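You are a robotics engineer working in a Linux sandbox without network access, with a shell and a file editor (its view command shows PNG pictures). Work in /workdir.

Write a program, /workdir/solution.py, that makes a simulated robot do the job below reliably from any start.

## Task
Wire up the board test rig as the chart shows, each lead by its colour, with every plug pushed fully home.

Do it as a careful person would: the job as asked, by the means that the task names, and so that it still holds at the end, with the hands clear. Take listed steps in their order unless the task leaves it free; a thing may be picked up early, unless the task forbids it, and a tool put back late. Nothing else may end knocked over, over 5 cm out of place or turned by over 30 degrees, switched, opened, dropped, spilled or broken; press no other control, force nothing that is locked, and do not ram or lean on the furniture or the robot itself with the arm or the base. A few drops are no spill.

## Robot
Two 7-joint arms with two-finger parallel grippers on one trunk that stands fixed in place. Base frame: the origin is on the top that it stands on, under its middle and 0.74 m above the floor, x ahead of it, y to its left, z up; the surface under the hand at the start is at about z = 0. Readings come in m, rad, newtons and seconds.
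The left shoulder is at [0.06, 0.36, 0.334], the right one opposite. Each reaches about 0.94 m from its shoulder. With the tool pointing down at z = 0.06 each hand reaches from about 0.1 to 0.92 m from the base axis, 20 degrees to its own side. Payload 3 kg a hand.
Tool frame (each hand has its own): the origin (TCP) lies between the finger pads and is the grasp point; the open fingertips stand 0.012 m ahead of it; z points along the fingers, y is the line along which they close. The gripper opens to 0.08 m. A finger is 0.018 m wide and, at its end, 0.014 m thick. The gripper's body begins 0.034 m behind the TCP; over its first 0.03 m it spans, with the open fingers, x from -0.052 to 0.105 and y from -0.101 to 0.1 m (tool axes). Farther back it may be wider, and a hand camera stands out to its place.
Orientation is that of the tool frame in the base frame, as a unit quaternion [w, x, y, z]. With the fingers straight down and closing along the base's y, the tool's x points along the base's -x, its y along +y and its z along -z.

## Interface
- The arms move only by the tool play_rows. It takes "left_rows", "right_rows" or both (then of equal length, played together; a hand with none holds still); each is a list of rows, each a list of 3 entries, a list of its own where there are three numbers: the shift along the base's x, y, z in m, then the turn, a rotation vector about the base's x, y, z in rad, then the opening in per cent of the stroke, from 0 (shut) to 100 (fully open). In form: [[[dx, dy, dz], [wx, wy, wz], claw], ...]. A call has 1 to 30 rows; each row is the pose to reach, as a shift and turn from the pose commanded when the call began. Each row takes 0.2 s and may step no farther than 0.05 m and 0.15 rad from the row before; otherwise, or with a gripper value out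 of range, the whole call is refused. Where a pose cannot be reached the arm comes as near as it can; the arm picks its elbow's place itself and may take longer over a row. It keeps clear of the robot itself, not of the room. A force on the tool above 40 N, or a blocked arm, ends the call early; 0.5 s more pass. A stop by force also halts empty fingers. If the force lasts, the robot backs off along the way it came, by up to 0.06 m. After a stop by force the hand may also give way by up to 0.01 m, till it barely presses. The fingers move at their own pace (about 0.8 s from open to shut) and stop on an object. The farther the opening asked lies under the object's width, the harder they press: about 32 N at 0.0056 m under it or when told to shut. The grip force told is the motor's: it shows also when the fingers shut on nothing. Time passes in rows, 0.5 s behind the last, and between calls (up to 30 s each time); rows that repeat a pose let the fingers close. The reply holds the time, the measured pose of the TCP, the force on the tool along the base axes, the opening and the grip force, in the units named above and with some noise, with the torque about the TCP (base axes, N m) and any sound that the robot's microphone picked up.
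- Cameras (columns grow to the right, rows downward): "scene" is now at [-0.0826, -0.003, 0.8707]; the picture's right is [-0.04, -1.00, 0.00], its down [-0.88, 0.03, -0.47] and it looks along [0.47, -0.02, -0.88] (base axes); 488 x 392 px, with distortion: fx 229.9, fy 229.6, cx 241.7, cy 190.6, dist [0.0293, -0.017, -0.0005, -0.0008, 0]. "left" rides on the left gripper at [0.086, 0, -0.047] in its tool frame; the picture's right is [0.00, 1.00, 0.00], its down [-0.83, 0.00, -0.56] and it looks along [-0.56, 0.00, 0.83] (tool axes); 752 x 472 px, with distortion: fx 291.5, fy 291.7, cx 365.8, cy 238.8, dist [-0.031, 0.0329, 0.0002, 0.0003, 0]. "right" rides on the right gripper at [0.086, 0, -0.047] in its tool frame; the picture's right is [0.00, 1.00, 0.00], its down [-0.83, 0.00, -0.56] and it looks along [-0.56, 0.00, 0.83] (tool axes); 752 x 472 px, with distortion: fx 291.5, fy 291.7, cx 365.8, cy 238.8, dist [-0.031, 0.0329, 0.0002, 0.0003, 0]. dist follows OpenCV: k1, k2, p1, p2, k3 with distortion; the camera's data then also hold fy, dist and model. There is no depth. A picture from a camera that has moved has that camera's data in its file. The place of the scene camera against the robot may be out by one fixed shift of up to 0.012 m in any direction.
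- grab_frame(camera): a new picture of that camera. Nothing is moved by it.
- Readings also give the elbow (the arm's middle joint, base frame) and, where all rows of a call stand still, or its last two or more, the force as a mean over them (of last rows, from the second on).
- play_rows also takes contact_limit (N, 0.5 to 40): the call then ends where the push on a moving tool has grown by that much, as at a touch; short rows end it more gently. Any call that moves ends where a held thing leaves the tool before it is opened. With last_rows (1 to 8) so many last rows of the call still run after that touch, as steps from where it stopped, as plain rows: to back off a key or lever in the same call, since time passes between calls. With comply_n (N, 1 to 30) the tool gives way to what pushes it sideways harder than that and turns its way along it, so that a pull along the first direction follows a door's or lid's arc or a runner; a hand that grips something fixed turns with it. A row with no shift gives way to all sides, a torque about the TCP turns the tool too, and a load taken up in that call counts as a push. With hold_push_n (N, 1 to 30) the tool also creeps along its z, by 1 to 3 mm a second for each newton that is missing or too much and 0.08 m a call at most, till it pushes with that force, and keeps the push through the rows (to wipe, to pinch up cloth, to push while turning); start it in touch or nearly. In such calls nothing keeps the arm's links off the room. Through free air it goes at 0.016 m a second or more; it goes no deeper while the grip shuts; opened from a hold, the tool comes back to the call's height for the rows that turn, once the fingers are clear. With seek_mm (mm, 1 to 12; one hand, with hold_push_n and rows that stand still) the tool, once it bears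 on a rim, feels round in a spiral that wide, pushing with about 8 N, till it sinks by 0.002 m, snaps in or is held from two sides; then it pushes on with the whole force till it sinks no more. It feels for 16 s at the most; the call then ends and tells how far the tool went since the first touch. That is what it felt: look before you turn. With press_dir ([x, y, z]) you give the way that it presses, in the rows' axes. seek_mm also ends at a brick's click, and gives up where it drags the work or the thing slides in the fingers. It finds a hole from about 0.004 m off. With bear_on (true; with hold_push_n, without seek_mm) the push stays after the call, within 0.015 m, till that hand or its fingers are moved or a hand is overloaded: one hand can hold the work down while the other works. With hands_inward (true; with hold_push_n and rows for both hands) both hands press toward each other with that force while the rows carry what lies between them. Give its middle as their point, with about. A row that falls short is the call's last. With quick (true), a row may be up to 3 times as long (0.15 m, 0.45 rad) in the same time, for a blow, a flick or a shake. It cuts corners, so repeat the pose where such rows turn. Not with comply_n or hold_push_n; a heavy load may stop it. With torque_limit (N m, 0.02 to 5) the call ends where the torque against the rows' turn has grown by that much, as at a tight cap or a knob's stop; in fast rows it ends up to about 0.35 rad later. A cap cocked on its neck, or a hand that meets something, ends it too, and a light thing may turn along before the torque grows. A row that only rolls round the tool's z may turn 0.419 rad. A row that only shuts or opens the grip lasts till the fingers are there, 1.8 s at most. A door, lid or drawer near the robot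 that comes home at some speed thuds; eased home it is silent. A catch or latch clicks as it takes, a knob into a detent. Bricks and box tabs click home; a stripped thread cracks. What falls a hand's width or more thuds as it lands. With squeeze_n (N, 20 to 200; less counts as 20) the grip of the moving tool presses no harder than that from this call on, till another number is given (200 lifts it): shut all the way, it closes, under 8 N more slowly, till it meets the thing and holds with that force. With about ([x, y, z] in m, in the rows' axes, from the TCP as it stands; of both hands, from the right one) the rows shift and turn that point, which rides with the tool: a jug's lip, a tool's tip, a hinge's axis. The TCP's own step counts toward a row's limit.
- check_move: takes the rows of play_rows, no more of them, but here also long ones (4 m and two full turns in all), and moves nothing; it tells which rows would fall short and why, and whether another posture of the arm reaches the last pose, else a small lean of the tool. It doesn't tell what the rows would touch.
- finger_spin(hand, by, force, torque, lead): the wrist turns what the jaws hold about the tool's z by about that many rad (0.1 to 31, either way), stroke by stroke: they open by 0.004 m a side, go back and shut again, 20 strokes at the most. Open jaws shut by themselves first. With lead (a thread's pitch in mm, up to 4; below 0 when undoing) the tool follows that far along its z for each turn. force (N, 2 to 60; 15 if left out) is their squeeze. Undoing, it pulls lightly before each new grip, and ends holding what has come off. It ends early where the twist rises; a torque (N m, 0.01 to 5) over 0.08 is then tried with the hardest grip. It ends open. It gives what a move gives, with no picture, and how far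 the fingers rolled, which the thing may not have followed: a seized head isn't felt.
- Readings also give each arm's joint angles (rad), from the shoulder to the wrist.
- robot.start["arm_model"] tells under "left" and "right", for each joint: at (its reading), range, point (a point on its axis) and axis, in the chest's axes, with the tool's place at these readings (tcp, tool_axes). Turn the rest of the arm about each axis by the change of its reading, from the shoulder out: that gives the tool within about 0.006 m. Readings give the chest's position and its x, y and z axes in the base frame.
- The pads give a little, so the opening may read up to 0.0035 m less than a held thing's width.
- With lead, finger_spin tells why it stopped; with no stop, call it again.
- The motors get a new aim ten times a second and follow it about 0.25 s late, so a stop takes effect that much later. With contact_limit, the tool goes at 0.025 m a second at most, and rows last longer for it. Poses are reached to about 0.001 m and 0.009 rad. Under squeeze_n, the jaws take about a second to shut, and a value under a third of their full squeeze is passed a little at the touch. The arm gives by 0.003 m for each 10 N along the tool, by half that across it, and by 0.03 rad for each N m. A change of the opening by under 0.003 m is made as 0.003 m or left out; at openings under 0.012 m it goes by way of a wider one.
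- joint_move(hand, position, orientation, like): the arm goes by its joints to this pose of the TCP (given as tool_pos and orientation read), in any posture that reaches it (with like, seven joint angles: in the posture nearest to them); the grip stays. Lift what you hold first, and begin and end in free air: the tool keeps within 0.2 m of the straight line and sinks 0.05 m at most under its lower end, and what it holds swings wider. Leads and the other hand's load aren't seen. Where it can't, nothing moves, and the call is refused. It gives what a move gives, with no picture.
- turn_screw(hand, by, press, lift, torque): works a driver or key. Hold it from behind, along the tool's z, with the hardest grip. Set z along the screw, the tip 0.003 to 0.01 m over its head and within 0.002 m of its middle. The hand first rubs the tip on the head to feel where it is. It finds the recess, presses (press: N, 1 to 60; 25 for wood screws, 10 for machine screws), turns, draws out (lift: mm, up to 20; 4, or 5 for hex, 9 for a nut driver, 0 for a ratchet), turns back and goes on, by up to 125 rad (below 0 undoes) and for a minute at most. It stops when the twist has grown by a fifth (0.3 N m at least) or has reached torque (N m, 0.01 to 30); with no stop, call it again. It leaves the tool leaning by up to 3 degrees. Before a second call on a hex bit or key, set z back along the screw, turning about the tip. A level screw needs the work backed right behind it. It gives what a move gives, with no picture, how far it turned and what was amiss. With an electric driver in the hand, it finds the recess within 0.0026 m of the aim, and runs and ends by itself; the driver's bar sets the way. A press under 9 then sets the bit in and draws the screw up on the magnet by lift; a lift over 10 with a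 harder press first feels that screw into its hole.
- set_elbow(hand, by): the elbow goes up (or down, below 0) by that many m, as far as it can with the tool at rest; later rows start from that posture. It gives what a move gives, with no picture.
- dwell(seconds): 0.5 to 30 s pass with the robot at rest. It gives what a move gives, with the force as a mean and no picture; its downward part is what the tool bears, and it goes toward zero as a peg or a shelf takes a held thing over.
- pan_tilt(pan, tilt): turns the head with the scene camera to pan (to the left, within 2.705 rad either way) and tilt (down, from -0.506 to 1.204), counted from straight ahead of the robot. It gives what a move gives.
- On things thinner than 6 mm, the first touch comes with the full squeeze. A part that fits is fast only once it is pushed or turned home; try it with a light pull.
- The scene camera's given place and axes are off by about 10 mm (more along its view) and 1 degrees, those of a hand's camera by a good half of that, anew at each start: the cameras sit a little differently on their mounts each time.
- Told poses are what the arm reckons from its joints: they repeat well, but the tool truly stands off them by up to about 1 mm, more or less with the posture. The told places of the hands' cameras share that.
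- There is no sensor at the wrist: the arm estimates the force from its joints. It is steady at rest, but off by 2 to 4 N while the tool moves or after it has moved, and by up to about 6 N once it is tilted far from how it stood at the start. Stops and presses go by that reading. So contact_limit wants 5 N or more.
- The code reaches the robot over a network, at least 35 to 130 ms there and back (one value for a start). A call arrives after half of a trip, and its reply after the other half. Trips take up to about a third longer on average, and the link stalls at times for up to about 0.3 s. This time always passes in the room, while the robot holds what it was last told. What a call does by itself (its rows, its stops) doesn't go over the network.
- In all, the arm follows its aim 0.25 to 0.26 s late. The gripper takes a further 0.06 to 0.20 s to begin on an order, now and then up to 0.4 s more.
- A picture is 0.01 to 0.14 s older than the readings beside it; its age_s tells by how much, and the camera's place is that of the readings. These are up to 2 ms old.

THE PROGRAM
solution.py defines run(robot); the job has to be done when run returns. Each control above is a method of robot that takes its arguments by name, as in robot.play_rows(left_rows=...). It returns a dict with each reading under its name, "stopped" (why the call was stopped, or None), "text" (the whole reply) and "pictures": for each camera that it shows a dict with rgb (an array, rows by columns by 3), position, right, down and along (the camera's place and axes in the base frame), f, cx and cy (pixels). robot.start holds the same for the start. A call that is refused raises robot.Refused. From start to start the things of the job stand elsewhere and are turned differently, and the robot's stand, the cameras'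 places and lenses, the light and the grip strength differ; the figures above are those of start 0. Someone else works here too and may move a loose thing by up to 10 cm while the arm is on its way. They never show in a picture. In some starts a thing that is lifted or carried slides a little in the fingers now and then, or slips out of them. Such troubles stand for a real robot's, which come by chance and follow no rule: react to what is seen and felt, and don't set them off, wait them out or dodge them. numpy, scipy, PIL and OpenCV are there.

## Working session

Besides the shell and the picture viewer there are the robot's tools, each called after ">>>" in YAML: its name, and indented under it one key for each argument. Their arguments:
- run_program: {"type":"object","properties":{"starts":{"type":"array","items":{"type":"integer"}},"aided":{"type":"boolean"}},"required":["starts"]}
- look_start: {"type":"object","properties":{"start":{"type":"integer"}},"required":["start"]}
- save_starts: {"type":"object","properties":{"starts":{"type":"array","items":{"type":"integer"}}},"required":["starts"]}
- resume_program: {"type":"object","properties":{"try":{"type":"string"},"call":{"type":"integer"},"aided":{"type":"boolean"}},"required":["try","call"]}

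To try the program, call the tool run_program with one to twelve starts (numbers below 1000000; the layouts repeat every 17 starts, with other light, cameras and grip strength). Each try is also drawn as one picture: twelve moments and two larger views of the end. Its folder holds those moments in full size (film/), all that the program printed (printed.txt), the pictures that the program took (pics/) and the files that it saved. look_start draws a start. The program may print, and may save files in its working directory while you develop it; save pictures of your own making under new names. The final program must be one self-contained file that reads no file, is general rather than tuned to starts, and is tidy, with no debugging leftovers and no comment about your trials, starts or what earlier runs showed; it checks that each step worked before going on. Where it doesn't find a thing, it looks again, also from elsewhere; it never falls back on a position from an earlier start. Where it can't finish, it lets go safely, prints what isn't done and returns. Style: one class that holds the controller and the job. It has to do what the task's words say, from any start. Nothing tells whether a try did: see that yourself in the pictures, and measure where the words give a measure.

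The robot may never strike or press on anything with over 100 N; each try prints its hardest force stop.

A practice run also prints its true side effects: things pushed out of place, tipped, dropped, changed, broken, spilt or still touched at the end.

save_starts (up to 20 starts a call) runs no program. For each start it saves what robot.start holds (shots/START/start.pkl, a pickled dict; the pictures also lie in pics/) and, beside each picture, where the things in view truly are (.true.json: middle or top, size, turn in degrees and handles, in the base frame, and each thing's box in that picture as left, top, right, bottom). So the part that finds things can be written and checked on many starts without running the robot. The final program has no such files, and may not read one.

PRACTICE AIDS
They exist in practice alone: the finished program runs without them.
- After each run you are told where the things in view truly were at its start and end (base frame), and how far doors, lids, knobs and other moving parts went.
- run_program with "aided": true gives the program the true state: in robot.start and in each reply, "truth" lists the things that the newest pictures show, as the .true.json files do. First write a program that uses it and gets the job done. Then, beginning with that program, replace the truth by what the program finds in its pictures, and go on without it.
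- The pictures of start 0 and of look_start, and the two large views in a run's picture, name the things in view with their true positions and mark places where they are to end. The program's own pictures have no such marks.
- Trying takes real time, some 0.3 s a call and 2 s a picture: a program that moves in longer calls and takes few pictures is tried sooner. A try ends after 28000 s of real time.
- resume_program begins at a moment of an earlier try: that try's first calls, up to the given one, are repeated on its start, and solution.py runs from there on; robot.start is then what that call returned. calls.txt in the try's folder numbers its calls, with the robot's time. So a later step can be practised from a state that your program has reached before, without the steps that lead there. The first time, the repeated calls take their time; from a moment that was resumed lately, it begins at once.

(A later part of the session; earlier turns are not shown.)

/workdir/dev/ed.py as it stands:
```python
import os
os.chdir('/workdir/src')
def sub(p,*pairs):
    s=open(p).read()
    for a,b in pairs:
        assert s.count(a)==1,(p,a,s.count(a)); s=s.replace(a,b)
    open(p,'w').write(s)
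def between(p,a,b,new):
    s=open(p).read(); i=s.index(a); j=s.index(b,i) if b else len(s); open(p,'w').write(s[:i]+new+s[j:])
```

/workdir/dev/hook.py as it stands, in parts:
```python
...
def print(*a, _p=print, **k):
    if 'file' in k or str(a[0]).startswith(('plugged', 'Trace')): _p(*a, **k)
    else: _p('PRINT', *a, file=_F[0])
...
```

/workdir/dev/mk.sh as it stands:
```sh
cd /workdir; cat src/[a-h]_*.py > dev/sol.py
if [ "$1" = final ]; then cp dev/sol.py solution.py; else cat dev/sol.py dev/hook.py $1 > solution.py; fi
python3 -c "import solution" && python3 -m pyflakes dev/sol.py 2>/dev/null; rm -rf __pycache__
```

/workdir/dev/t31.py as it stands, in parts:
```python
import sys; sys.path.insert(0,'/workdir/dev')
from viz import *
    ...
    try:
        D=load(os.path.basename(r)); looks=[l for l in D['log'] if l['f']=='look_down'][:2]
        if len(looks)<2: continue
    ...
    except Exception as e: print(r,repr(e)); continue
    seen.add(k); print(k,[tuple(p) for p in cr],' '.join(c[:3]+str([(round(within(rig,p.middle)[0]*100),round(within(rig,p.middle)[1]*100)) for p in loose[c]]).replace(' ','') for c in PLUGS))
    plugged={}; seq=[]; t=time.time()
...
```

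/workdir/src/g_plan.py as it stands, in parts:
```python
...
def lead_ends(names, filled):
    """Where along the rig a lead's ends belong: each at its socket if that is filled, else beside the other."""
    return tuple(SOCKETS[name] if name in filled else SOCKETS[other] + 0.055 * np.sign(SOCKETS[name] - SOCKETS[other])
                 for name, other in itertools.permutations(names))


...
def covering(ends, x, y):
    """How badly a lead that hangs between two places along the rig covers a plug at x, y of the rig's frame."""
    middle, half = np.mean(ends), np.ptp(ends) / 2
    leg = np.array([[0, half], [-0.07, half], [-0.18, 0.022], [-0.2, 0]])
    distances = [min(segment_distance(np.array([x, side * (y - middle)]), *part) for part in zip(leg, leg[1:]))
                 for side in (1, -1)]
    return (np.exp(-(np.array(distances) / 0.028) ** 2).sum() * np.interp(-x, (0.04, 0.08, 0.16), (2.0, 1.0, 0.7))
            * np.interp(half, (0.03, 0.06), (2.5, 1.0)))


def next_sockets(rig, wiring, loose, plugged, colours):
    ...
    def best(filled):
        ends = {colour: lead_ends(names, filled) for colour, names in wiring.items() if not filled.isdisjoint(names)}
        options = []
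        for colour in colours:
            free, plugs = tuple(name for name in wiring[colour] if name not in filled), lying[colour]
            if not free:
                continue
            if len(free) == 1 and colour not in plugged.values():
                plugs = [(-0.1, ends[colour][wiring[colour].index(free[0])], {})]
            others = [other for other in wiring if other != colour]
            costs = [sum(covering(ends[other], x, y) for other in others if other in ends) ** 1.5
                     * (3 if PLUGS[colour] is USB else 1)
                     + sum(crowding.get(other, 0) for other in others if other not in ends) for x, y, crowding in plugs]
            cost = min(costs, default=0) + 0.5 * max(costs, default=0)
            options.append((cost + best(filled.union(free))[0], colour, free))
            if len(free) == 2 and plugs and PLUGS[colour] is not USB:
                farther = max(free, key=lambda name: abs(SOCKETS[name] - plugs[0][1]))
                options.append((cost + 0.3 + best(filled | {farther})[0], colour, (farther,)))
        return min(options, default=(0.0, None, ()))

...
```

```bash
cd /workdir; python3 - <<'E'
import sys; sys.path.insert(0,'/workdir/dev')
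from ed import *
sub('g_plan.py',("""                options.append((cost + 0.3 + best(filled | {farther})[0], colour, (farther,)))
""","""                cost += 0.5 + 0.3 * sum(covering(lead_ends(free, [farther]), x, y)
                                        for other in colours if other in others and other not in ends for x, y, _ in lying[other])
                options.append((cost + best(filled | {farther})[0], colour, (farther,)))
"""))
import os; os.chdir('/workdir/dev')
sub('t31.py',("if l['f']=='look_down'][:2]","if l['f']=='look_down'][:4 if int(os.path.basename(r)[:3])>15 else 2]"),("print(k,[tuple(p) for p in cr],","print(k,' '.join('-'.join(c[:3] for c in p) for p in cr),'|',"))
E
sh dev/mk.sh; python3 dev/t31.py
```

```text
16  | bla[(-12,26),(-15,29)] red[(-11,19),(-9,16)] gre[(-10,7),(-12,11)] yel[(-3,-4),(-4,0)] whi[(-9,-13),(-10,-17)] blu[(-3,-23),(-4,-27)]
     ['red', 'white', 'green>COM', 'yellow', 'green>GND', 'black', 'blue'] 0.0s
12 blu-whi yel-gre | bla[(-9,27),(-6,30)] red[(-4,20),(-3,16)] gre[(-7,3),(-8,7)] yel[(-7,-7),(-5,-4)] whi[(-8,-11),(-8,-16)] blu[(-6,-21),(-8,-24)]
     ['red', 'yellow', 'white', 'green', 'black', 'blue'] 0.0s
7 whi-yel red-gre | bla[(-10,29),(-11,33)] red[(-4,18),(-3,15)] gre[(-13,3),(-12,7)] yel[(-7,-6),(-9,-2)] whi[(-11,-12),(-9,-16)] blu[(-6,-29),(-6,-25)]
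     ['white', 'green', 'black', 'red', 'yellow', 'blue'] 0.0s
3 yel-gre | bla[(-8,32),(-6,28)] red[(-12,15),(-12,19)] gre[(-11,10),(-9,6)] yel[(-3,-3),(-5,-6)] whi[(-13,-9),(-14,-13)] blu[(-2,-29),(-4,-25)]
     ['white', 'green>COM', 'black', 'red', 'yellow', 'green>GND', 'blue'] 0.0s
2 red-bla | bla[(-17,19),(-17,15)] red[(-6,17),(-7,21)] gre[(-5,8),(-7,11)] yel[(-7,-4),(-8,-8)] whi[(-7,-15),(-8,-19)] blu[(-6,-30),(-7,-26)]
     ['white', 'green', 'red', 'black', 'yellow', 'blue'] 0.0s
14 yel-red gre-bla red-gre | bla[(-16,29),(-14,26)] red[(-4,15),(-5,19)] gre[(-13,6),(-11,9)] yel[(-8,-3),(-6,1)] whi[(-9,-9),(-10,-13)] blu[(-5,-20),(-6,-24)]
     ['red', 'white', 'green', 'yellow', 'black', 'blue'] 0.0s
1 whi-yel | bla[(-14,31),(-13,27)] red[(-14,8),(-15,12)] gre[(-5,9),(-4,5)] yel[(-4,-6),(-6,-2)] whi[(-4,-15),(-3,-11)] blu[(-13,-28),(-12,-24)]
     ['white', 'green>COM', 'red', 'yellow', 'green>GND', 'black', 'blue'] 0.0s
5  | bla[(-8,30),(-10,26)] red[(-13,16),(-14,20)] gre[(-5,13),(-6,17)] yel[(-4,4),(-6,8)] whi[(-5,-16),(-4,-12)] blu[(-9,-29),(-10,-25)]
     ['white', 'green', 'red', 'yellow', 'black', 'blue'] 0.0s
8  | bla[(-8,30),(-7,26)] red[(-13,14),(-16,17)] gre[(-5,9),(-5,5)] yel[(-11,-1),(-12,3)] whi[(-8,-16),(-9,-20)] blu[(-1,-34),(0,-30)]
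     ['white', 'green', 'red', 'yellow', 'black', 'blue'] 0.0s
0 yel-gre | bla[(-6,31),(-4,35)] red[(-9,23),(-6,20)] gre[(-12,4),(-14,7)] yel[(-11,-5),(-10,-2)] whi[(-5,-10),(-4,-14)] blu[(-11,-24),(-14,-21)]
     ['white', 'green', 'yellow', 'black', 'blue', 'red'] 0.0s
```

```bash
cd /workdir; sed -i 's/np.interp(half, (0.03, 0.06), (2.5, 1.0))/np.interp(half, (0.03, 0.06), (3.5, 1.0))/' src/g_plan.py; sh dev/mk.sh; python3 dev/t31.py | grep "^  "
```

```text
     ['red', 'white', 'green>COM', 'yellow', 'green>GND', 'black', 'blue'] 0.0s
     ['white', 'green>COM', 'black', 'red', 'yellow', 'green>GND', 'blue'] 0.0s
     ['white', 'green', 'black', 'red', 'yellow', 'blue'] 0.1s
     ['white', 'green>COM', 'black', 'red', 'yellow', 'green>GND', 'blue'] 0.0s
     ['white', 'green', 'red', 'black', 'yellow', 'blue'] 0.0s
     ['red', 'white', 'green', 'yellow', 'black', 'blue'] 0.0s
     ['white', 'green>COM', 'red', 'yellow', 'green>GND', 'black', 'blue'] 0.0s
     ['white', 'green', 'red', 'yellow', 'black', 'blue'] 0.0s
     ['white', 'green', 'red', 'yellow', 'black', 'blue'] 0.0s
     ['white', 'green', 'yellow', 'black', 'blue', 'red'] 0.0s
```

>>> run_program:
  starts: [18,46,41,48,37]
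  aided: true

```text
start 18: the program ran to its end; ended at 1339 s after 733 calls; force stops 0; side effects: none; picture: runs/017_start18/film.png
truly, at the start (base frame, m): black rig lead middle [0.225, 0.242, 0.003]; black test plug middle [0.332, 0.295, 0.006], turned -74.0 degrees; black test plug middle [0.344, 0.255, 0.006], turned -74.0 degrees; red rig lead middle [0.21, 0.069, 0.003]; red test plug middle [0.326, 0.1, 0.006], turned -85.0 degrees; red test plug middle [0.33, 0.058, 0.006], turned -85.0 degrees; green rig lead middle [0.316, 0.014, 0.003]; green test plug middle [0.421, 0.07, 0.006], turned -72.0 degrees; green test plug middle [0.434, 0.03, 0.006], turned -72.0 degrees; yellow rig lead middle [0.317, -0.115, 0.005]; yellow test plug middle [0.41, -0.041, 0.006], turned -65.0 degrees; yellow test plug middle [0.432, -0.075, 0.006], turned -61.0 degrees; white rig lead middle [0.319, -0.128, 0.003]; white test plug middle [0.439, -0.127, 0.005], turned -105.0 degrees; white test plug middle [0.425, -0.169, 0.005], turned -91.0 degrees; blue rig lead middle [0.234, -0.248, 0.003]
truly, at the end (base frame, m): black rig lead middle [0.375, 0.128, 0.024]; black test plug middle [0.458, 0.018, 0.04], turned -90.0 degrees; black test plug middle [0.457, 0.239, 0.04], turned -89.0 degrees; red rig lead middle [0.343, 0.246, 0.021]; red test plug middle [0.456, 0.311, 0.04], turned -90.0 degrees; red test plug middle [0.457, 0.183, 0.04], turned -90.0 degrees; green rig lead middle [0.345, -0.113, 0.024]; green test plug middle [0.458, -0.054, 0.04], turned -90.0 degrees; green test plug middle [0.458, -0.185, 0.04], turned -90.0 degrees; yellow rig lead middle [0.359, 0.091, 0.035]; yellow test plug middle [0.4, 0.02, 0.03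], turned 147.0 degrees; yellow test plug middle [0.457, 0.054, 0.04], turned -90.0 degrees; white rig lead middle [0.359, -0.149, 0.03]; white test plug middle [0.455, -0.09, 0.04], turned -90.0 degrees; white test plug middle [0.455, -0.257, 0.04], turned -90.0 degrees; blue rig lead middle [0.346, -0.098, 0.023]
plugged 11 t 1338.5 calls 733

start 46: the program ran to its end; ended at 802 s after 440 calls; force stops 0; side effects: none; picture: runs/017_start46/film.png
truly, at the start (base frame, m): black rig lead middle [0.3, 0.433, 0.003]; black test plug middle [0.409, 0.381, 0.006], turned -125.0 degrees; black test plug middle [0.384, 0.347, 0.006], turned -125.0 degrees; red rig lead middle [0.317, 0.249, 0.003]; red test plug middle [0.433, 0.282, 0.006], turned -84.0 degrees; red test plug middle [0.437, 0.24, 0.006], turned -84.0 degrees; green rig lead middle [0.282, 0.104, 0.004]; green test plug middle [0.391, 0.156, 0.006], turned -76.0 degrees; green test plug middle [0.401, 0.115, 0.006], turned -76.0 degrees; yellow rig lead middle [0.308, 0.087, 0.004]; yellow test plug middle [0.421, 0.045, 0.006], turned -120.0 degrees; yellow test plug middle [0.399, 0.009, 0.006], turned -118.0 degrees; white rig lead middle [0.274, -0.064, 0.003]; white test plug middle [0.389, -0.031, 0.005], turned -90.0 degrees; white test plug middle [0.388, -0.081, 0.005], turned -81.0 degrees; blue rig lead middle [0.301, -0.082, 0.004]
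truly, at the end (base frame, m): black rig lead middle [0.361, 0.248, 0.023]; red rig lead middle [0.353, 0.326, 0.021]; green rig lead middle [0.356, 0.008, 0.017]; green test plug middle [0.458, 0.046, 0.04], turned -90.0 degrees; green test plug middle [0.457, -0.085, 0.04], turned -90.0 degrees; yellow rig lead middle [0.341, 0.184, 0.025]; white rig lead middle [0.352, -0.053, 0.02]; white test plug middle [0.455, 0.01, 0.04], turned -90.0 degrees; white test plug middle [0.455, -0.156, 0.04], turned -92.0 degrees; blue rig lead middle [0.351, -0.011, 0.024]; blue test plug middle [0.458, 0.082, 0.04], turned -90.0 degrees; blue test plug middle [0.456, -0.049, 0.04], turned -90.0 degrees
plugged 12 t 802.3 calls 440

start 41: the program ran to its end; ended at 1726 s after 957 calls; force stops 0; side effects: none; picture: runs/017_start41/film.png
truly, at the start (base frame, m): black rig lead middle [0.26, 0.248, 0.003]; black test plug middle [0.362, 0.311, 0.006], turned -68.0 degrees; red rig lead middle [0.325, 0.109, 0.003]; red test plug middle [0.429, 0.164, 0.006], turned -74.0 degrees; red test plug middle [0.445, 0.129, 0.006], turned -76.0 degrees; green rig lead middle [0.236, 0.075, 0.003]; green test plug middle [0.353, 0.052, 0.006], turned -112.0 degrees; yellow rig lead middle [0.281, -0.106, 0.003]; yellow test plug middle [0.38, -0.037, 0.006], turned -63.0 degrees; yellow test plug middle [0.396, -0.076, 0.006], turned -70.0 degrees; white rig lead middle [0.25, -0.171, 0.003]; white test plug middle [0.355, -0.141, 0.005], turned -85.0 degrees; white test plug middle [0.374, -0.175, 0.005], turned -85.0 degrees; blue rig lead middle [0.294, -0.288, 0.003]; blue test plug middle [0.412, -0.265, 0.006], turned -89.0 degrees; blue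 test plug middle [0.412, -0.307, 0.006], turned -89.0 degrees
truly, at the end (base frame, m): black rig lead middle [0.364, 0.152, 0.02]; black test plug middle [0.457, 0.239, 0.04], turned -90.0 degrees; red rig lead middle [0.357, 0.248, 0.024]; red test plug middle [0.457, 0.311, 0.04], turned 90.0 degrees; red test plug middle [0.457, 0.183, 0.04], turned 90.0 degrees; green rig lead middle [0.345, -0.116, 0.019]; yellow rig lead middle [0.351, 0.06, 0.021]; yellow test plug middle [0.458, 0.054, 0.04], turned 90.0 degrees; yellow test plug middle [0.457, 0.111, 0.04], turned 90.0 degrees; white rig lead middle [0.353, -0.153, 0.019]; white test plug middle [0.455, -0.089, 0.039], turned -94.0 degrees; blue rig lead middle [0.352, -0.065, 0.017]
plugged 11 t 1726.3 calls 957

start 48: the program ran to its end; ended at 2043 s after 1047 calls; force stops 6, the hardest at 51 N; side effects: none; picture: runs/017_start48/film.png
truly, at the start (base frame, m): black rig lead middle [0.176, 0.088, 0.003]; black test plug middle [0.262, 0.172, 0.006], turned -57.0 degrees; black test plug middle [0.286, 0.137, 0.006], turned -56.0 degrees; red rig lead middle [0.265, 0.017, 0.004]; red test plug middle [0.37, 0.074, 0.006], turned -75.0 degrees; red test plug middle [0.385, 0.035, 0.006], turned -70.0 degrees; green rig lead middle [0.199, 0.016, 0.005]; green test plug middle [0.311, -0.027, 0.006], turned -121.0 degrees; green test plug middle [0.289, -0.062, 0.006], turned -126.0 degrees; yellow rig lead middle [0.248, -0.074, 0.003]; yellow test plug middle [0.343, -0.149, 0.006], turned -119.0 degrees; white rig lead middle [0.216, -0.19, 0.002]; white test plug middle [0.333, -0.203, 0.005], turned -106.0 degrees; white test plug middle [0.321, -0.243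, 0.005], turned -106.0 degrees; blue rig lead middle [0.248, -0.311, 0.003]; blue test plug middle [0.368, -0.315, 0.006], turned -102.0 degrees
truly, at the end (base frame, m): black rig lead middle [0.391, -0.018, 0.032]; black test plug middle [0.408, -0.082, 0.04], turned 178.0 degrees; black test plug middle [0.334, 0.107, 0.009], turned 82.0 degrees; red rig lead middle [0.331, 0.087, 0.034]; red test plug middle [0.408, 0.083, 0.04], turned 90.0 degrees; red test plug middle [0.408, 0.211, 0.04], turned -90.0 degrees; green rig lead middle [0.33, -0.209, 0.051]; green test plug middle [0.408, -0.154, 0.04], turned 91.0 degrees; green test plug middle [0.408, -0.285, 0.04], turned -85.0 degrees; yellow rig lead middle [0.314, -0.067, 0.04]; yellow test plug middle [0.408, 0.011, 0.04], turned -90.0 degrees; yellow test plug middle [0.405, -0.046, 0.04], turned -89.0 degrees; white rig lead middle [0.304, -0.246, 0.026]; white test plug middle [0.405, -0.189, 0.04], turned -92.0 degrees; white test plug middle [0.405, -0.356, 0.04], turned -94.0 degrees; blue rig lead middle [0.321, -0.218, 0.037]
plugged 11 t 2042.7 calls 1047

start 37: the program ran to its end; ended at 20 s after 12 calls; force stops 4, the hardest at 44 N; side effects: none; picture: runs/017_start37/film.png
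truly, at the start (base frame, m): black rig lead middle [0.291, 0.241, 0.003]; black test plug middle [0.393, 0.304, 0.006], turned -69.0 degrees; black test plug middle [0.408, 0.265, 0.006], turned -69.0 degrees; red rig lead middle [0.233, 0.141, 0.003]; red test plug middle [0.349, 0.173, 0.006], turned -85.0 degrees; red test plug middle [0.352, 0.131, 0.006], turned -85.0 degrees; green rig lead middle [0.263, 0.017, 0.003]; green test plug middle [0.36, 0.084, 0.006], turned -69.0 degrees; green test plug middle [0.382, 0.047, 0.007], turned -62.0 degrees; yellow rig lead middle [0.321, -0.014, 0.003]; yellow test plug middle [0.438, -0.043, 0.006], turned -113.0 degrees; yellow test plug middle [0.42, -0.081, 0.006], turned -111.0 degrees; white rig lead middle [0.232, -0.077, 0.002]; white test plug middle [0.344, -0.108, 0.005], turned -111.0 degrees; white test plug middle [0.328, -0.146, 0.005], turned -118.0 degrees; blue rig lead middle [0.328, -0.327, 0.003]
truly, at the end (base frame, m): black rig lead middle [0.291, 0.241, 0.003]; black test plug middle [0.393, 0.304, 0.006], turned -69.0 degrees; black test plug middle [0.408, 0.265, 0.006], turned -69.0 degrees; red rig lead middle [0.233, 0.141, 0.003]; red test plug middle [0.349, 0.173, 0.006], turned -85.0 degrees; red test plug middle [0.352, 0.131, 0.006], turned -85.0 degrees; green rig lead middle [0.263, 0.017, 0.003]; green test plug middle [0.36, 0.084, 0.006], turned -69.0 degrees; green test plug middle [0.382, 0.047, 0.007], turned -62.0 degrees; yellow rig lead middle [0.321, -0.014, 0.003]; yellow test plug middle [0.438, -0.043, 0.006], turned -113.0 degrees; yellow test plug middle [0.42, -0.081, 0.006], turned -111.0 degrees; white rig lead middle [0.232, -0.077, 0.002]; white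 test plug middle [0.344, -0.108, 0.005], turned -111.0 degrees; white test plug middle [0.328, -0.146, 0.005], turned -118.0 degrees; blue rig lead middle [0.328, -0.327, 0.003]
plugged 0 t 19.7 calls 12
```

```bash
cd /workdir; head -24 runs/017_start37/notes.txt | cut -c1-230; python3 dev/ev.py 017_start18 017_start46 | grep -v seek | cut -c1-130
```

```text
   #1 play_ l t2 [0. 0. 0.] -> [515.  266.8 272.9] F [ 0.  -0.1 -0.1] g0.0 q    
   #2 joint l t4  -> [521.3 271.3 311.7] F [1.1 1.2 0.9] g0.0 q [ 0.8 -0.3 -0.6  2.4 -0.2  0.9  0.3]   
   #3 joint l t7  -> [527.7 276.  350.8] F [ 1.7 -0.3 -0.7] g0.0 q [ 2.1  0.7 -2.1  2.3  0.6  1.1 -0.3]   
   #4 joint l t9  -> [593.6 324.9 741.1] F [-1.3 -0.5  0.3] g0.0 q [ 2.   0.5 -2.3  1.5  0.5  1.3 -0.2]   
   #5 joint l t10  -> [599.6 329.7 780.2] F [-0.5 -1.7  1.4] g0.0 q [ 2.1  0.3 -2.3  1.4  0.4  1.3 -0.2]   
   #6 play_ r t12 [0. 0. 0.] -> [ 643.7 -234.7  368.3] F [ 0.5 -0.1 -0.4] g0.0 q    
   #7 joint r t14  -> [ 643.9 -243.   350.8] F [ 0.3 -1.5  0. ] g0.0 q [ 0.5  0.1 -0.3  1.9  0.1  1.2  0.2]  STOP stopped (right hand): the force on the tool passed its limit at 40 N (the readings are from after the stop); the com
PRINT Trouble: stopped (right hand): the force on the tool passed its limit at 40 N (the readings are from after the stop); the commanded pose is now the measured one
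> let_go ()
   #8 joint l t14  -> [599.5 329.7 780. ] F [ 0.5 -1.5  1.8] g0.0 q [ 2.1  0.3 -2.3  1.4  0.4  1.3 -0.2]   
   #9 joint r t16  -> [ 642.4 -249.7  342.5] F [-3.3  1.6  0.4] g0.0 q [ 0.7  0.1 -0.5  1.9  0.1  1.1  0.1]  STOP stopped (right hand): the force on the tool passed its limit at 44 N (the readings are from after the stop); the com
PRINT Trouble: stopped (right hand): the force on the tool passed its limit at 44 N (the readings are from after the stop); the commanded pose is now the measured one
> let_go ()
   #10 joint l t17  -> [599.6 330.  780. ] F [ 0.2 -0.9  1.7] g0.0 q [ 2.1  0.3 -2.3  1.4  0.4  1.3 -0.2]   
   #11 joint r t18  -> [ 643.8 -255.4  341.5] F [0.3 0.1 0. ] g0.0 q [ 0.9  0.1 -0.7  1.9  0.1  1.1  0.1]  STOP stopped (right hand): the force on the tool passed its limit at 44 N (the readings are from after the stop); the comma
PRINT Trouble: stopped (right hand): the force on the tool passed its limit at 44 N (the readings are from after the stop); the commanded pose is now the measured one
> let_go ()
   #12 joint r t20  -> [ 646.7 -264.4  347.4] F [-4.4  2.3  2.1] g0.0 q [ 1.   0.2 -0.9  1.9  0.1  1.1  0.1]  STOP stopped (right hand): the force on the tool passed its limit at 40 N (the readings are from after the stop); the co
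PRINT Trouble: stopped (right hand): the force on the tool passed its limit at 40 N (the readings are from after the stop); the commanded pose is now the measured one
> let_go ()
PRINT Not done: the black lead is not in the socket supply -.
PRINT Not done: the black lead is not in the socket jig BAT-.
PRINT Not done: the red lead is not in the socket supply +.
PRINT Not done: the red lead is not in the socket current meter A.
== 017_start18
# (white, (jig USB, flash unit USB))
#50 r white 441,-128 y-16 c1.9 >USB s0.3  
#76 r white 426,-173 y1 c2.0 >USB s0.0  
# (green, (voltage meter COM))
#101 r green 434,30 y18 c2.0 >COM s-0.2  
#128 FETCH r green 421,65 y50 c1.9 >GND @-24 s-0.6  
# (red, (supply +, current meter A))
#149 l red 325,100 y5 c1.9 >+ s-0.1  
#179 r red 336,65 y-69 c2.0 >A s0.2  
# (yellow, (current meter COM, jig BAT+))
#204 r yellow 398,-49 y46 c1.9 >COM s0.0 l14  L370,54
   #210 !! take ('something lies under the hand')
#215 r yellow 398,-49 y46 c1.9 >COM s0.0 l17  L370,54
   #221 !! take ('something lies under the hand')
#226 FETCH r yellow 398,-49 y46 c1.9 >COM @-34 s0.0 l17  L370,54
   #231 !! take ('something lies under the hand')
#236 FETCH r yellow 398,-49 y46 c1.9 >COM @-44 s-0.0 l44  L370,54
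#260 r yellow 373,112 y3 c2.0 >COM s0.0  
   #284 !! push_home ('the plug does not snap home')
   #291 > reseat (yellow, current meter COM)
#302 r yellow 353,110 y5 c1.9 >COM s0.0  
   #335 !! push_home ('the plug does not snap home')
   #342 > reseat (yellow, current meter COM)
   PRINT The yellow lead has to wait: its plug cannot be brought home
# (black, (supply -, jig BAT-))
#362 r black 342,254 y16 c1.9 >- s0.0  
#402 r black 335,302 y21 c1.9 >BAT- s0.0 l99 h119 
   #405 #405 REFUSED joint_move it found no way there; not
# (green, (jig GND))
#434 FETCH r green 430,-125 y23 c1.9 >GND @-34 s-0.3  
   #440 !! take ('the cable is not between the fingers')
#447 r green 433,-130 y10 c2.0 >GND s-0.2  
# (blue, (jig RAIL, voltage meter V))
#476 l blue 352,-259 y-15 c1.9 >RAIL s0.0  
   #480 #480 REFUSED joint_move it found no way there; not
#515 l blue 346,-290 y-71 c2.0 >V s0.2  
# (yellow, (current meter COM, jig BAT+))
#573 r yellow 304,108 y122 c1.9 >BAT+ s0.0 l114 h74 
   #604 !! next_step LookupError('a plug lies where no hand can take it')
   PRINT The yellow lead has to wait: a plug lies where no hand can take 
# (yellow, (current meter COM))
   #637 !! next_step LookupError('a plug lies where no hand can take it')
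   PRINT The yellow lead has to wait: a plug lies where no hand can take 
# (yellow, (current meter COM))
   #670 !! next_step LookupError('a plug lies where no hand can take it')
   PRINT The yellow lead has to wait: a plug lies where no hand can take 
# (yellow, (current meter COM))
   #703 !! next_step LookupError('a plug lies where no hand can take it')
   PRINT The yellow lead has to wait: a plug lies where no hand can take 
== 017_start46
# (white, (jig USB, flash unit USB))
#53 r white 390,-32 y-0 c2.0 >USB s0.0  
#76 r white 396,-85 y-23 c1.9 >USB s0.0 l26  
# (green, (voltage meter COM))
#104 l green 399,115 y15 c1.9 >COM s0.0  L389,-35
# (black, (supply -, jig BAT-))
#145 r black 383,351 y-36 c1.9 >BAT- s0.4 l7  
   #148 #148 REFUSED joint_move it found no way there; not
   #150 #150 REFUSED joint_move it found no way there; not
#182 l black 410,369 y51 c1.9 >- s-0.4  
# (red, (supply +, current meter A))
#209 l red 430,282 y6 c1.9 >+ s0.0  
#236 l red 435,240 y11 c2.0 >A s0.0  
# (yellow, (current meter COM, jig BAT+))
#263 l yellow 420,56 y-5 c1.9 >COM s0.0  
#288 l yellow 393,17 y-44 c1.8 >BAT+ s0.4 h110 
# (green, (jig GND))
#317 l green 386,-36 y5 c1.9 >GND s0.0 h32 
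# (blue, (jig RAIL, voltage meter V))
#347 l blue 405,-122 y-33 c1.9 >RAIL s0.0 h7 
#382 l blue 391,-164 y-27 c1.9 >V s0.0 h123 
```

```bash
cd /workdir; ls runs/017_start37/film; python3 -c "
import cv2,glob
f=sorted(glob.glob('runs/017_start37/film/*'))
im=[cv2.imread(f[k]) for k in (0,3)]
cv2.imwrite('/tmp/m.png',cv2.hconcat([cv2.resize(i,(640,int(640*i.shape[0]/i.shape[1]))) for i in im]))"
```

```text
00_0s.png
01_0s.png
02_7s.png
03_7s.png
04_7s.png
05_14s.png
06_14s.png
07_20s.png
08_20s.png
09_20s.png
10_20s.png
11_20s.png
```

View /tmp/m.png

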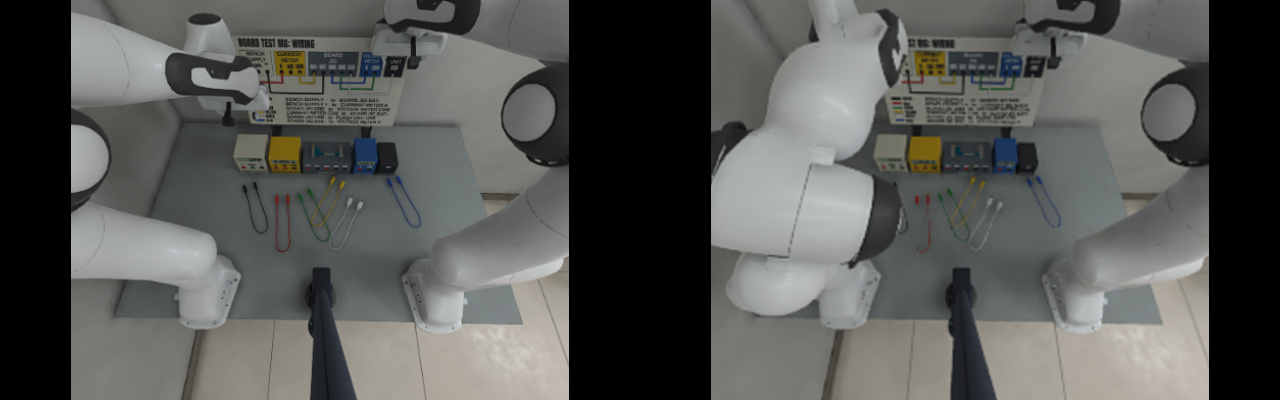

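```bash
cd /workdir; ls; wc -l src/*; cat src/a_head.py src/b_geom.py src/c_kin.py
```

```text
dev
pics
runs
shots
solution.py
src
start0
   65 src/a_head.py
   59 src/b_geom.py
  151 src/c_kin.py
   59 src/d_cam.py
  142 src/e_sock.py
  260 src/f_plug.py
  239 src/g_plan.py
  564 src/h_job.py
 1539 total
"""Wires up the board test rig: each lead goes, by its colour, to the sockets that the chart shows.

Poses are (position, rotation matrix) pairs in the base frame. The rig's frame has its origin on
the bench under the RAIL socket, x into the instruments and y to the left. A plug's frame has its
origin where the pin leaves the body, and x along the pin.
"""
import contextlib
import functools
import itertools
from types import SimpleNamespace

import cv2
import numpy as np
from scipy.optimize import least_squares
from scipy.spatial import cKDTree
from scipy.spatial.transform import Rotation

# The rig: the sockets' places along its front, and each instrument's span and height.
SOCKETS = {
    "supply +": 0.329, "supply EARTH": 0.293, "supply -": 0.257,
    "current meter A": 0.201, "current meter mA": 0.165, "current meter COM": 0.129,
    "jig BAT+": 0.072, "jig BAT-": 0.036, "jig RAIL": 0.0, "jig GND": -0.036, "jig USB": -0.072,
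    "voltage meter V": -0.131, "voltage meter COM": -0.167, "flash unit USB": -0.239,
}
SOCKET_HEIGHT = 0.040
INSTRUMENTS = [(0.234, 0.348, 0.110), (0.105, 0.219, 0.100), (-0.094, 0.093, 0.075),
               (-0.190, -0.110, 0.100), (-0.272, -0.205, 0.075)]

# The plugs by the colour of the lead: their sizes, and the widest gap of fingers that hold one fit for use.
BODY_LENGTH, BOOT_LENGTH, EDGE_RADIUS = 0.028, 0.010, 0.0025
BANANA = SimpleNamespace(half_width=0.006, half_height=0.006, pin=0.014, widest=0.0139)
USB = SimpleNamespace(half_width=0.008, half_height=0.005, pin=0.009, widest=0.0163)
PLUGS = {"black": BANANA, "red": BANANA, "green": BANANA, "yellow": BANANA, "white": USB, "blue": BANANA}

# The colour scores at which a pixel begins to have a lead's colour, and has it wholly.
COLOUR_SCALES = {"black": (0.4, 0.8), "red": (0.3, 0.9), "green": (0.12, 0.42), "yellow": (0.35, 0.95),
                 "white": (0.05, 0.35), "blue": (0.18, 0.56)}
SHADE_SCALES = {"black": (0.2, 1.2), "white": (-0.3, 0.4)}

# The robot: the mast of the head, the left hand's waiting place, and the point between the pads
# that a hand's camera faces (tool frame).
MAST = np.zeros(3), np.array([-0.2, 0.0, 0.62])
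PARK = np.array([0.60, 0.33, 0.78])
HAND_CORNERS = np.array([[0.1, 0.0, -0.06], [0.0, 0.1, -0.06], [0.0, -0.1, -0.06]])
PAD_FRONT = np.array([0.009, 0.0, 0.001])
HANDS = ("left", "right")
STROKE = 0.08
FINGER_THICKNESS = 0.014
EMPTY_GAP = 0.0005
GIVE = 0.0003  # how far an arm yields to a force, in m for each N

# The job: how far behind its front a plug is held, and the fingers' heights over the bench when
# they carry a plug, when they pass over the rig, when no plugged lead can reach them any more and
# when a whole lead hangs from them.
GRIP_BACK = 0.021
CARRY_HEIGHT = 0.095
CLEAR_HEIGHT = 0.135
FREE_HEIGHT = 0.25
HANG_HEIGHT = 0.505
OUT_LIMIT = 0.004  # a plug that seems to stand farther out of its socket is not home

CHART = {"black": ["supply -", "jig BAT-"], "red": ["supply +", "current meter A"],
         "green": ["jig GND", "voltage meter COM"], "yellow": ["current meter COM", "jig BAT+"],
         "white": ["jig USB", "flash unit USB"], "blue": ["jig RAIL", "voltage meter V"]}


# ---------------------------------------------------------------- geometry

def turn(vector):
    return Rotation.from_rotvec(vector).as_matrix()


def turn_between(start, end):
    return Rotation.from_matrix(end @ start.T).as_rotvec()


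def heading(yaw, pitch=0.0):
    """A frame whose x axis points along yaw and rises by pitch."""
    return turn([0, 0, yaw]) @ turn([0, -pitch, 0])


def yaw_of(rotation):
    return np.arctan2(rotation[1, 0], rotation[0, 0])


def fingers_down(yaw=0.0, tilt=0.0):
    """The tool's rotation with the camera behind the fingers, which lean forward by tilt."""
    return heading(yaw, tilt) @ np.diag([-1.0, 1.0, -1.0])


def place(pose, points):
    return pose[0] + np.asarray(points, float) @ pose[1].T


def within(pose, points):
    return (np.asarray(points, float) - pose[0]) @ pose[1]


def compose(outer, inner):
    return place(outer, inner[0]), outer[1] @ inner[1]


def invert(pose):
    return -pose[0] @ pose[1], pose[1].T


def shifted(pose, shift):
    return pose[0] + shift, pose[1]


def segment_distance(points, start, end):
    line = end - start
    share = np.clip((points - start) @ line / (line @ line + 1e-12), 0, 1)
    return np.linalg.norm(points - start - share[..., None] * line, axis=-1)


def box_points(xs, ys, zs, step):
    axes = [np.linspace(low, high, int((high - low) / step) + 2) for low, high in (xs, ys, zs)]
    return np.array(list(itertools.product(*axes)))


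def socket_point(rig, name):
    return place(rig, [0, SOCKETS[name], SOCKET_HEIGHT])


# ---------------------------------------------------------------- the arms

def arm_model(told, chest):
    """An arm's joints; the last one's range is cut short, so that each turn of the hand is reached one way only."""
    axes, ranges = np.array(told["axis"]), np.array(told["range"])
    ranges[6] = np.clip(ranges[6], -3.0, 3.0)
    return SimpleNamespace(
        at=np.array(told["at"]), range=ranges, point=np.array(told["point"]) + chest,
        axis=axes / np.linalg.norm(axes, axis=1, keepdims=True),
        tool=(np.array(told["tcp"]) + chest, np.array(told["tool_axes"]).T))


def turns(axis, angles):
    return turn(np.outer(angles, axis))


def forward(arm, angles):
    """For each row of joint angles: the tool's position and rotation, and the joints' points and axes."""
    rotation, shift = np.tile(np.eye(3), (len(angles), 1, 1)), np.zeros((len(angles), 3))
    points, axes = [], []
    for point, axis, angle in zip(arm.point, arm.axis, (angles - arm.at).T):
        points.append(rotation @ point + shift)
        axes.append(rotation @ axis)
        rotation = rotation @ turns(axis, angle)
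        shift = points[-1] - rotation @ point
    return rotation @ arm.tool[0] + shift, rotation @ arm.tool[1], np.stack(points, 1), np.stack(axes, 1)


def angle_about(axis, start, end):
    start, end = (v - np.outer(v @ axis, axis) for v in (np.atleast_2d(start), np.atleast_2d(end)))
    return np.arctan2(np.cross(start, end) @ axis, np.sum(start * end, 1))


def two_turns(a, b, start, end, branch):
    """The angles about a and about b that carry start to end, b turning first; NaN where there are none."""
    cosine, normal = a @ b, np.cross(a, b)
    along_a = (cosine * (start @ b) - end @ a) / (cosine ** 2 - 1)
    along_b = (cosine * (end @ a) - start @ b) / (cosine ** 2 - 1)
    rest = np.sum(start * start, -1) - along_a ** 2 - along_b ** 2 - 2 * along_a * along_b * cosine
    rest = branch * np.sqrt(np.where(rest >= 0, rest, np.nan) / (normal @ normal))
    between = np.outer(along_a, a) + np.outer(along_b, b) + np.outer(rest, normal)
    return angle_about(a, between, end), angle_about(b, start, between)


def postures(arm, pose, count):
    """Joint angles that reach a pose: every solution for count settings of the last joint."""
    axis, point = arm.axis, arm.point
    whole = compose(pose, invert(arm.tool))
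    last = np.linspace(*arm.range[6], count) - arm.at[6]
    wrist_turn = whole[1] @ turns(axis[6], -last)
    shoulder = np.einsum("nji,j->ni", wrist_turn, point[0] - place(whole, point[6])) + point[6] - point[4]
    forearm, upper_arm = point[4] - point[3], point[0] - point[3]
    cosine = ((forearm @ forearm + upper_arm @ upper_arm - np.sum(shoulder ** 2, 1))
              / (2 * np.linalg.norm(forearm) * np.linalg.norm(upper_arm)))
    straight = angle_about(axis[3], forearm, upper_arm)[0]
    elbow = straight - np.arccos(np.clip(cosine, -1, 1)) * np.sign(straight)
    elbow_turn = turns(axis[3], elbow)
    bent = np.einsum("nji,j->ni", elbow_turn, upper_arm) - forearm
    solutions = []
    for wrist_branch, shoulder_branch in itertools.product((1, -1), repeat=2):
        fifth, sixth = two_turns(axis[4], axis[5], shoulder, bent, wrist_branch)
        real = np.isfinite(fifth) & (np.abs(cosine) < 1)
        fifth, sixth = np.nan_to_num([fifth, sixth])
        upper = wrist_turn @ (elbow_turn @ turns(axis[4], fifth) @ turns(axis[5], sixth)).swapaxes(1, 2)
        first, second = np.nan_to_num(two_turns(axis[0], axis[1], axis[2], upper @ axis[2], shoulder_branch))
        roll = (turns(axis[0], first) @ turns(axis[1], second)).swapaxes(1, 2) @ upper
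        third = angle_about(axis[2], axis[3], roll @ axis[3])
        solutions.append(np.c_[first, second, third, elbow, fifth, sixth, last][real] + arm.at)
    middle = arm.range.mean(1)
    angles = (np.vstack(solutions) - middle + np.pi) % (2 * np.pi) - np.pi + middle
    return angles[((angles > arm.range[:, 0]) & (angles < arm.range[:, 1])).all(1)]


def inward(arm):
    """1 or -1: the direction along y in which the other arm stands."""
    return -np.sign(arm.point[0, 1])


def strain(arm, angles):
    """How awkward postures are: near joint limits, a singularity, the mast or the other arm, or elbow out or low."""
    def over(amount):
        return np.maximum(amount, 0) ** 2

    tool, rotation, points, axes = forward(arm, angles)
    corners = tool[:, None] + HAND_CORNERS @ rotation.swapaxes(1, 2)
    margin = np.minimum(angles - arm.range[:, 0], arm.range[:, 1] - angles)
    jacobian = np.concatenate([np.cross(axes, tool[:, None] - points), 0.3 * axes], 2)
    shoulder, elbow, wrist = arm.point[0], points[:, 3], points[:, 5]
    outward = -inward(arm) * elbow[:, 1]
    other = np.array([shoulder, shoulder + [0.03, 0, 0.33], PARK * [1, -inward(arm), 1] + [-0.15, 0, 0.1]]) * [1, -1, 1]
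    return ((20 * over(0.4 - margin) + 200 * over(0.15 - margin)).sum(1)
            + 300 * over(0.1 - np.linalg.svd(jacobian, compute_uv=False)[:, -1])
            + 3000 * over(outward - 0.35) + 100 * over(0.45 - elbow[:, 2]) + 2000 * over(0.03 - outward)
            + 3000 * over(0.19 - segment_distance(elbow, *MAST))
            + sum(3000 * over(0.22 - segment_distance(wrist, *link)) for link in zip(other, other[1:]))
            + sum(5000 * over(0.18 - segment_distance(corners, base * [1, 1, 0], base)).sum(1)
                  for base in (shoulder, other[0]))
            + 5000 * over(0.11 - segment_distance(corners, *MAST)).sum(1)
            + 1000 * over(0.3 - outward) * (tool[:, 2] > PARK[2] - 0.01)
            + 3 * over(np.abs(angles[:, 0] - 1.6) - 0.4) + 100 * over(-angles[:, 1]) + 0.5 * np.maximum(-angles[:, 4], 0))


def least_strain(arm, pose):
    angles = postures(arm, pose, 60)
    return strain(arm, angles).min() if len(angles) else np.inf


def poses_between(start, goal):
    shift, swing = goal[0] - start[0], turn_between(start[1], goal[1])
    count = int(max(2, np.linalg.norm(shift) / 0.04, np.linalg.norm(swing) / 0.15)) + 1
    return [(start[0] + shift * k / count, turn(swing * k / count) @ start[1]) for k in range(count + 1)]


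def plan_path(arm, angles, corners, onward, tolerance):
    """Poses with joint angles that lead along straight lines through corners in easy postures, or None.

    The last posture is one from which the arm can go on smoothly to the pose onward, if there is one.
    """
    poses, ends = corners[:1], []
    for start, goal in zip(corners, corners[1:]):
        poses += poses_between(start, goal)[1:]
        ends.append(len(poses) - 1)
    poses += poses_between(corners[-1], onward)[1:] if onward else []
    choices, links, totals = [angles[None]], [], np.zeros(1)
    for k in range(1, len(poses)):
        options = postures(arm, poses[k], 240)
        if not len(options):
            return None
        change = np.sum((options[:, None] - choices[-1]) ** 2, 2)
        sums = totals + (0.5 * change + 0.3 * change ** 2) * (20 if k > ends[-1] or len(ends) > 1 else 1)
        totals = sums.min(1) + strain(arm, options) * (2 if k in (ends[-1], len(poses) - 1) else 0.3)
        choices.append(options)
        links.append(sums.argmin(1))
    index, path = totals.argmin(), [angles] * len(poses)
    for k in range(len(poses) - 1, 0, -1):
        path[k], index = choices[k][index], links[k - 1][index]

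    def keeps_to_line(i, j):
        shares = np.linspace(0, 1, 9)[:, None]
        positions, rotations, _, _ = forward(arm, path[i] + shares * (path[j] - path[i]))
        wanted = turn(shares * turn_between(poses[i][1], poses[j][1])) @ poses[i][1]
        astray = Rotation.from_matrix(rotations @ wanted.swapaxes(1, 2)).magnitude().max()
        return max(segment_distance(positions, poses[i][0], poses[j][0]).max(), astray / 10) < tolerance

    stops = [0]
    for end in ends:
        while stops[-1] < end:
            i = stops[-1]
            stops.append(next((j for j in range(end, i + 1, -1) if keeps_to_line(i, j)), i + 1))
    return [(poses[k], path[k]) for k in stops[1:]]
```

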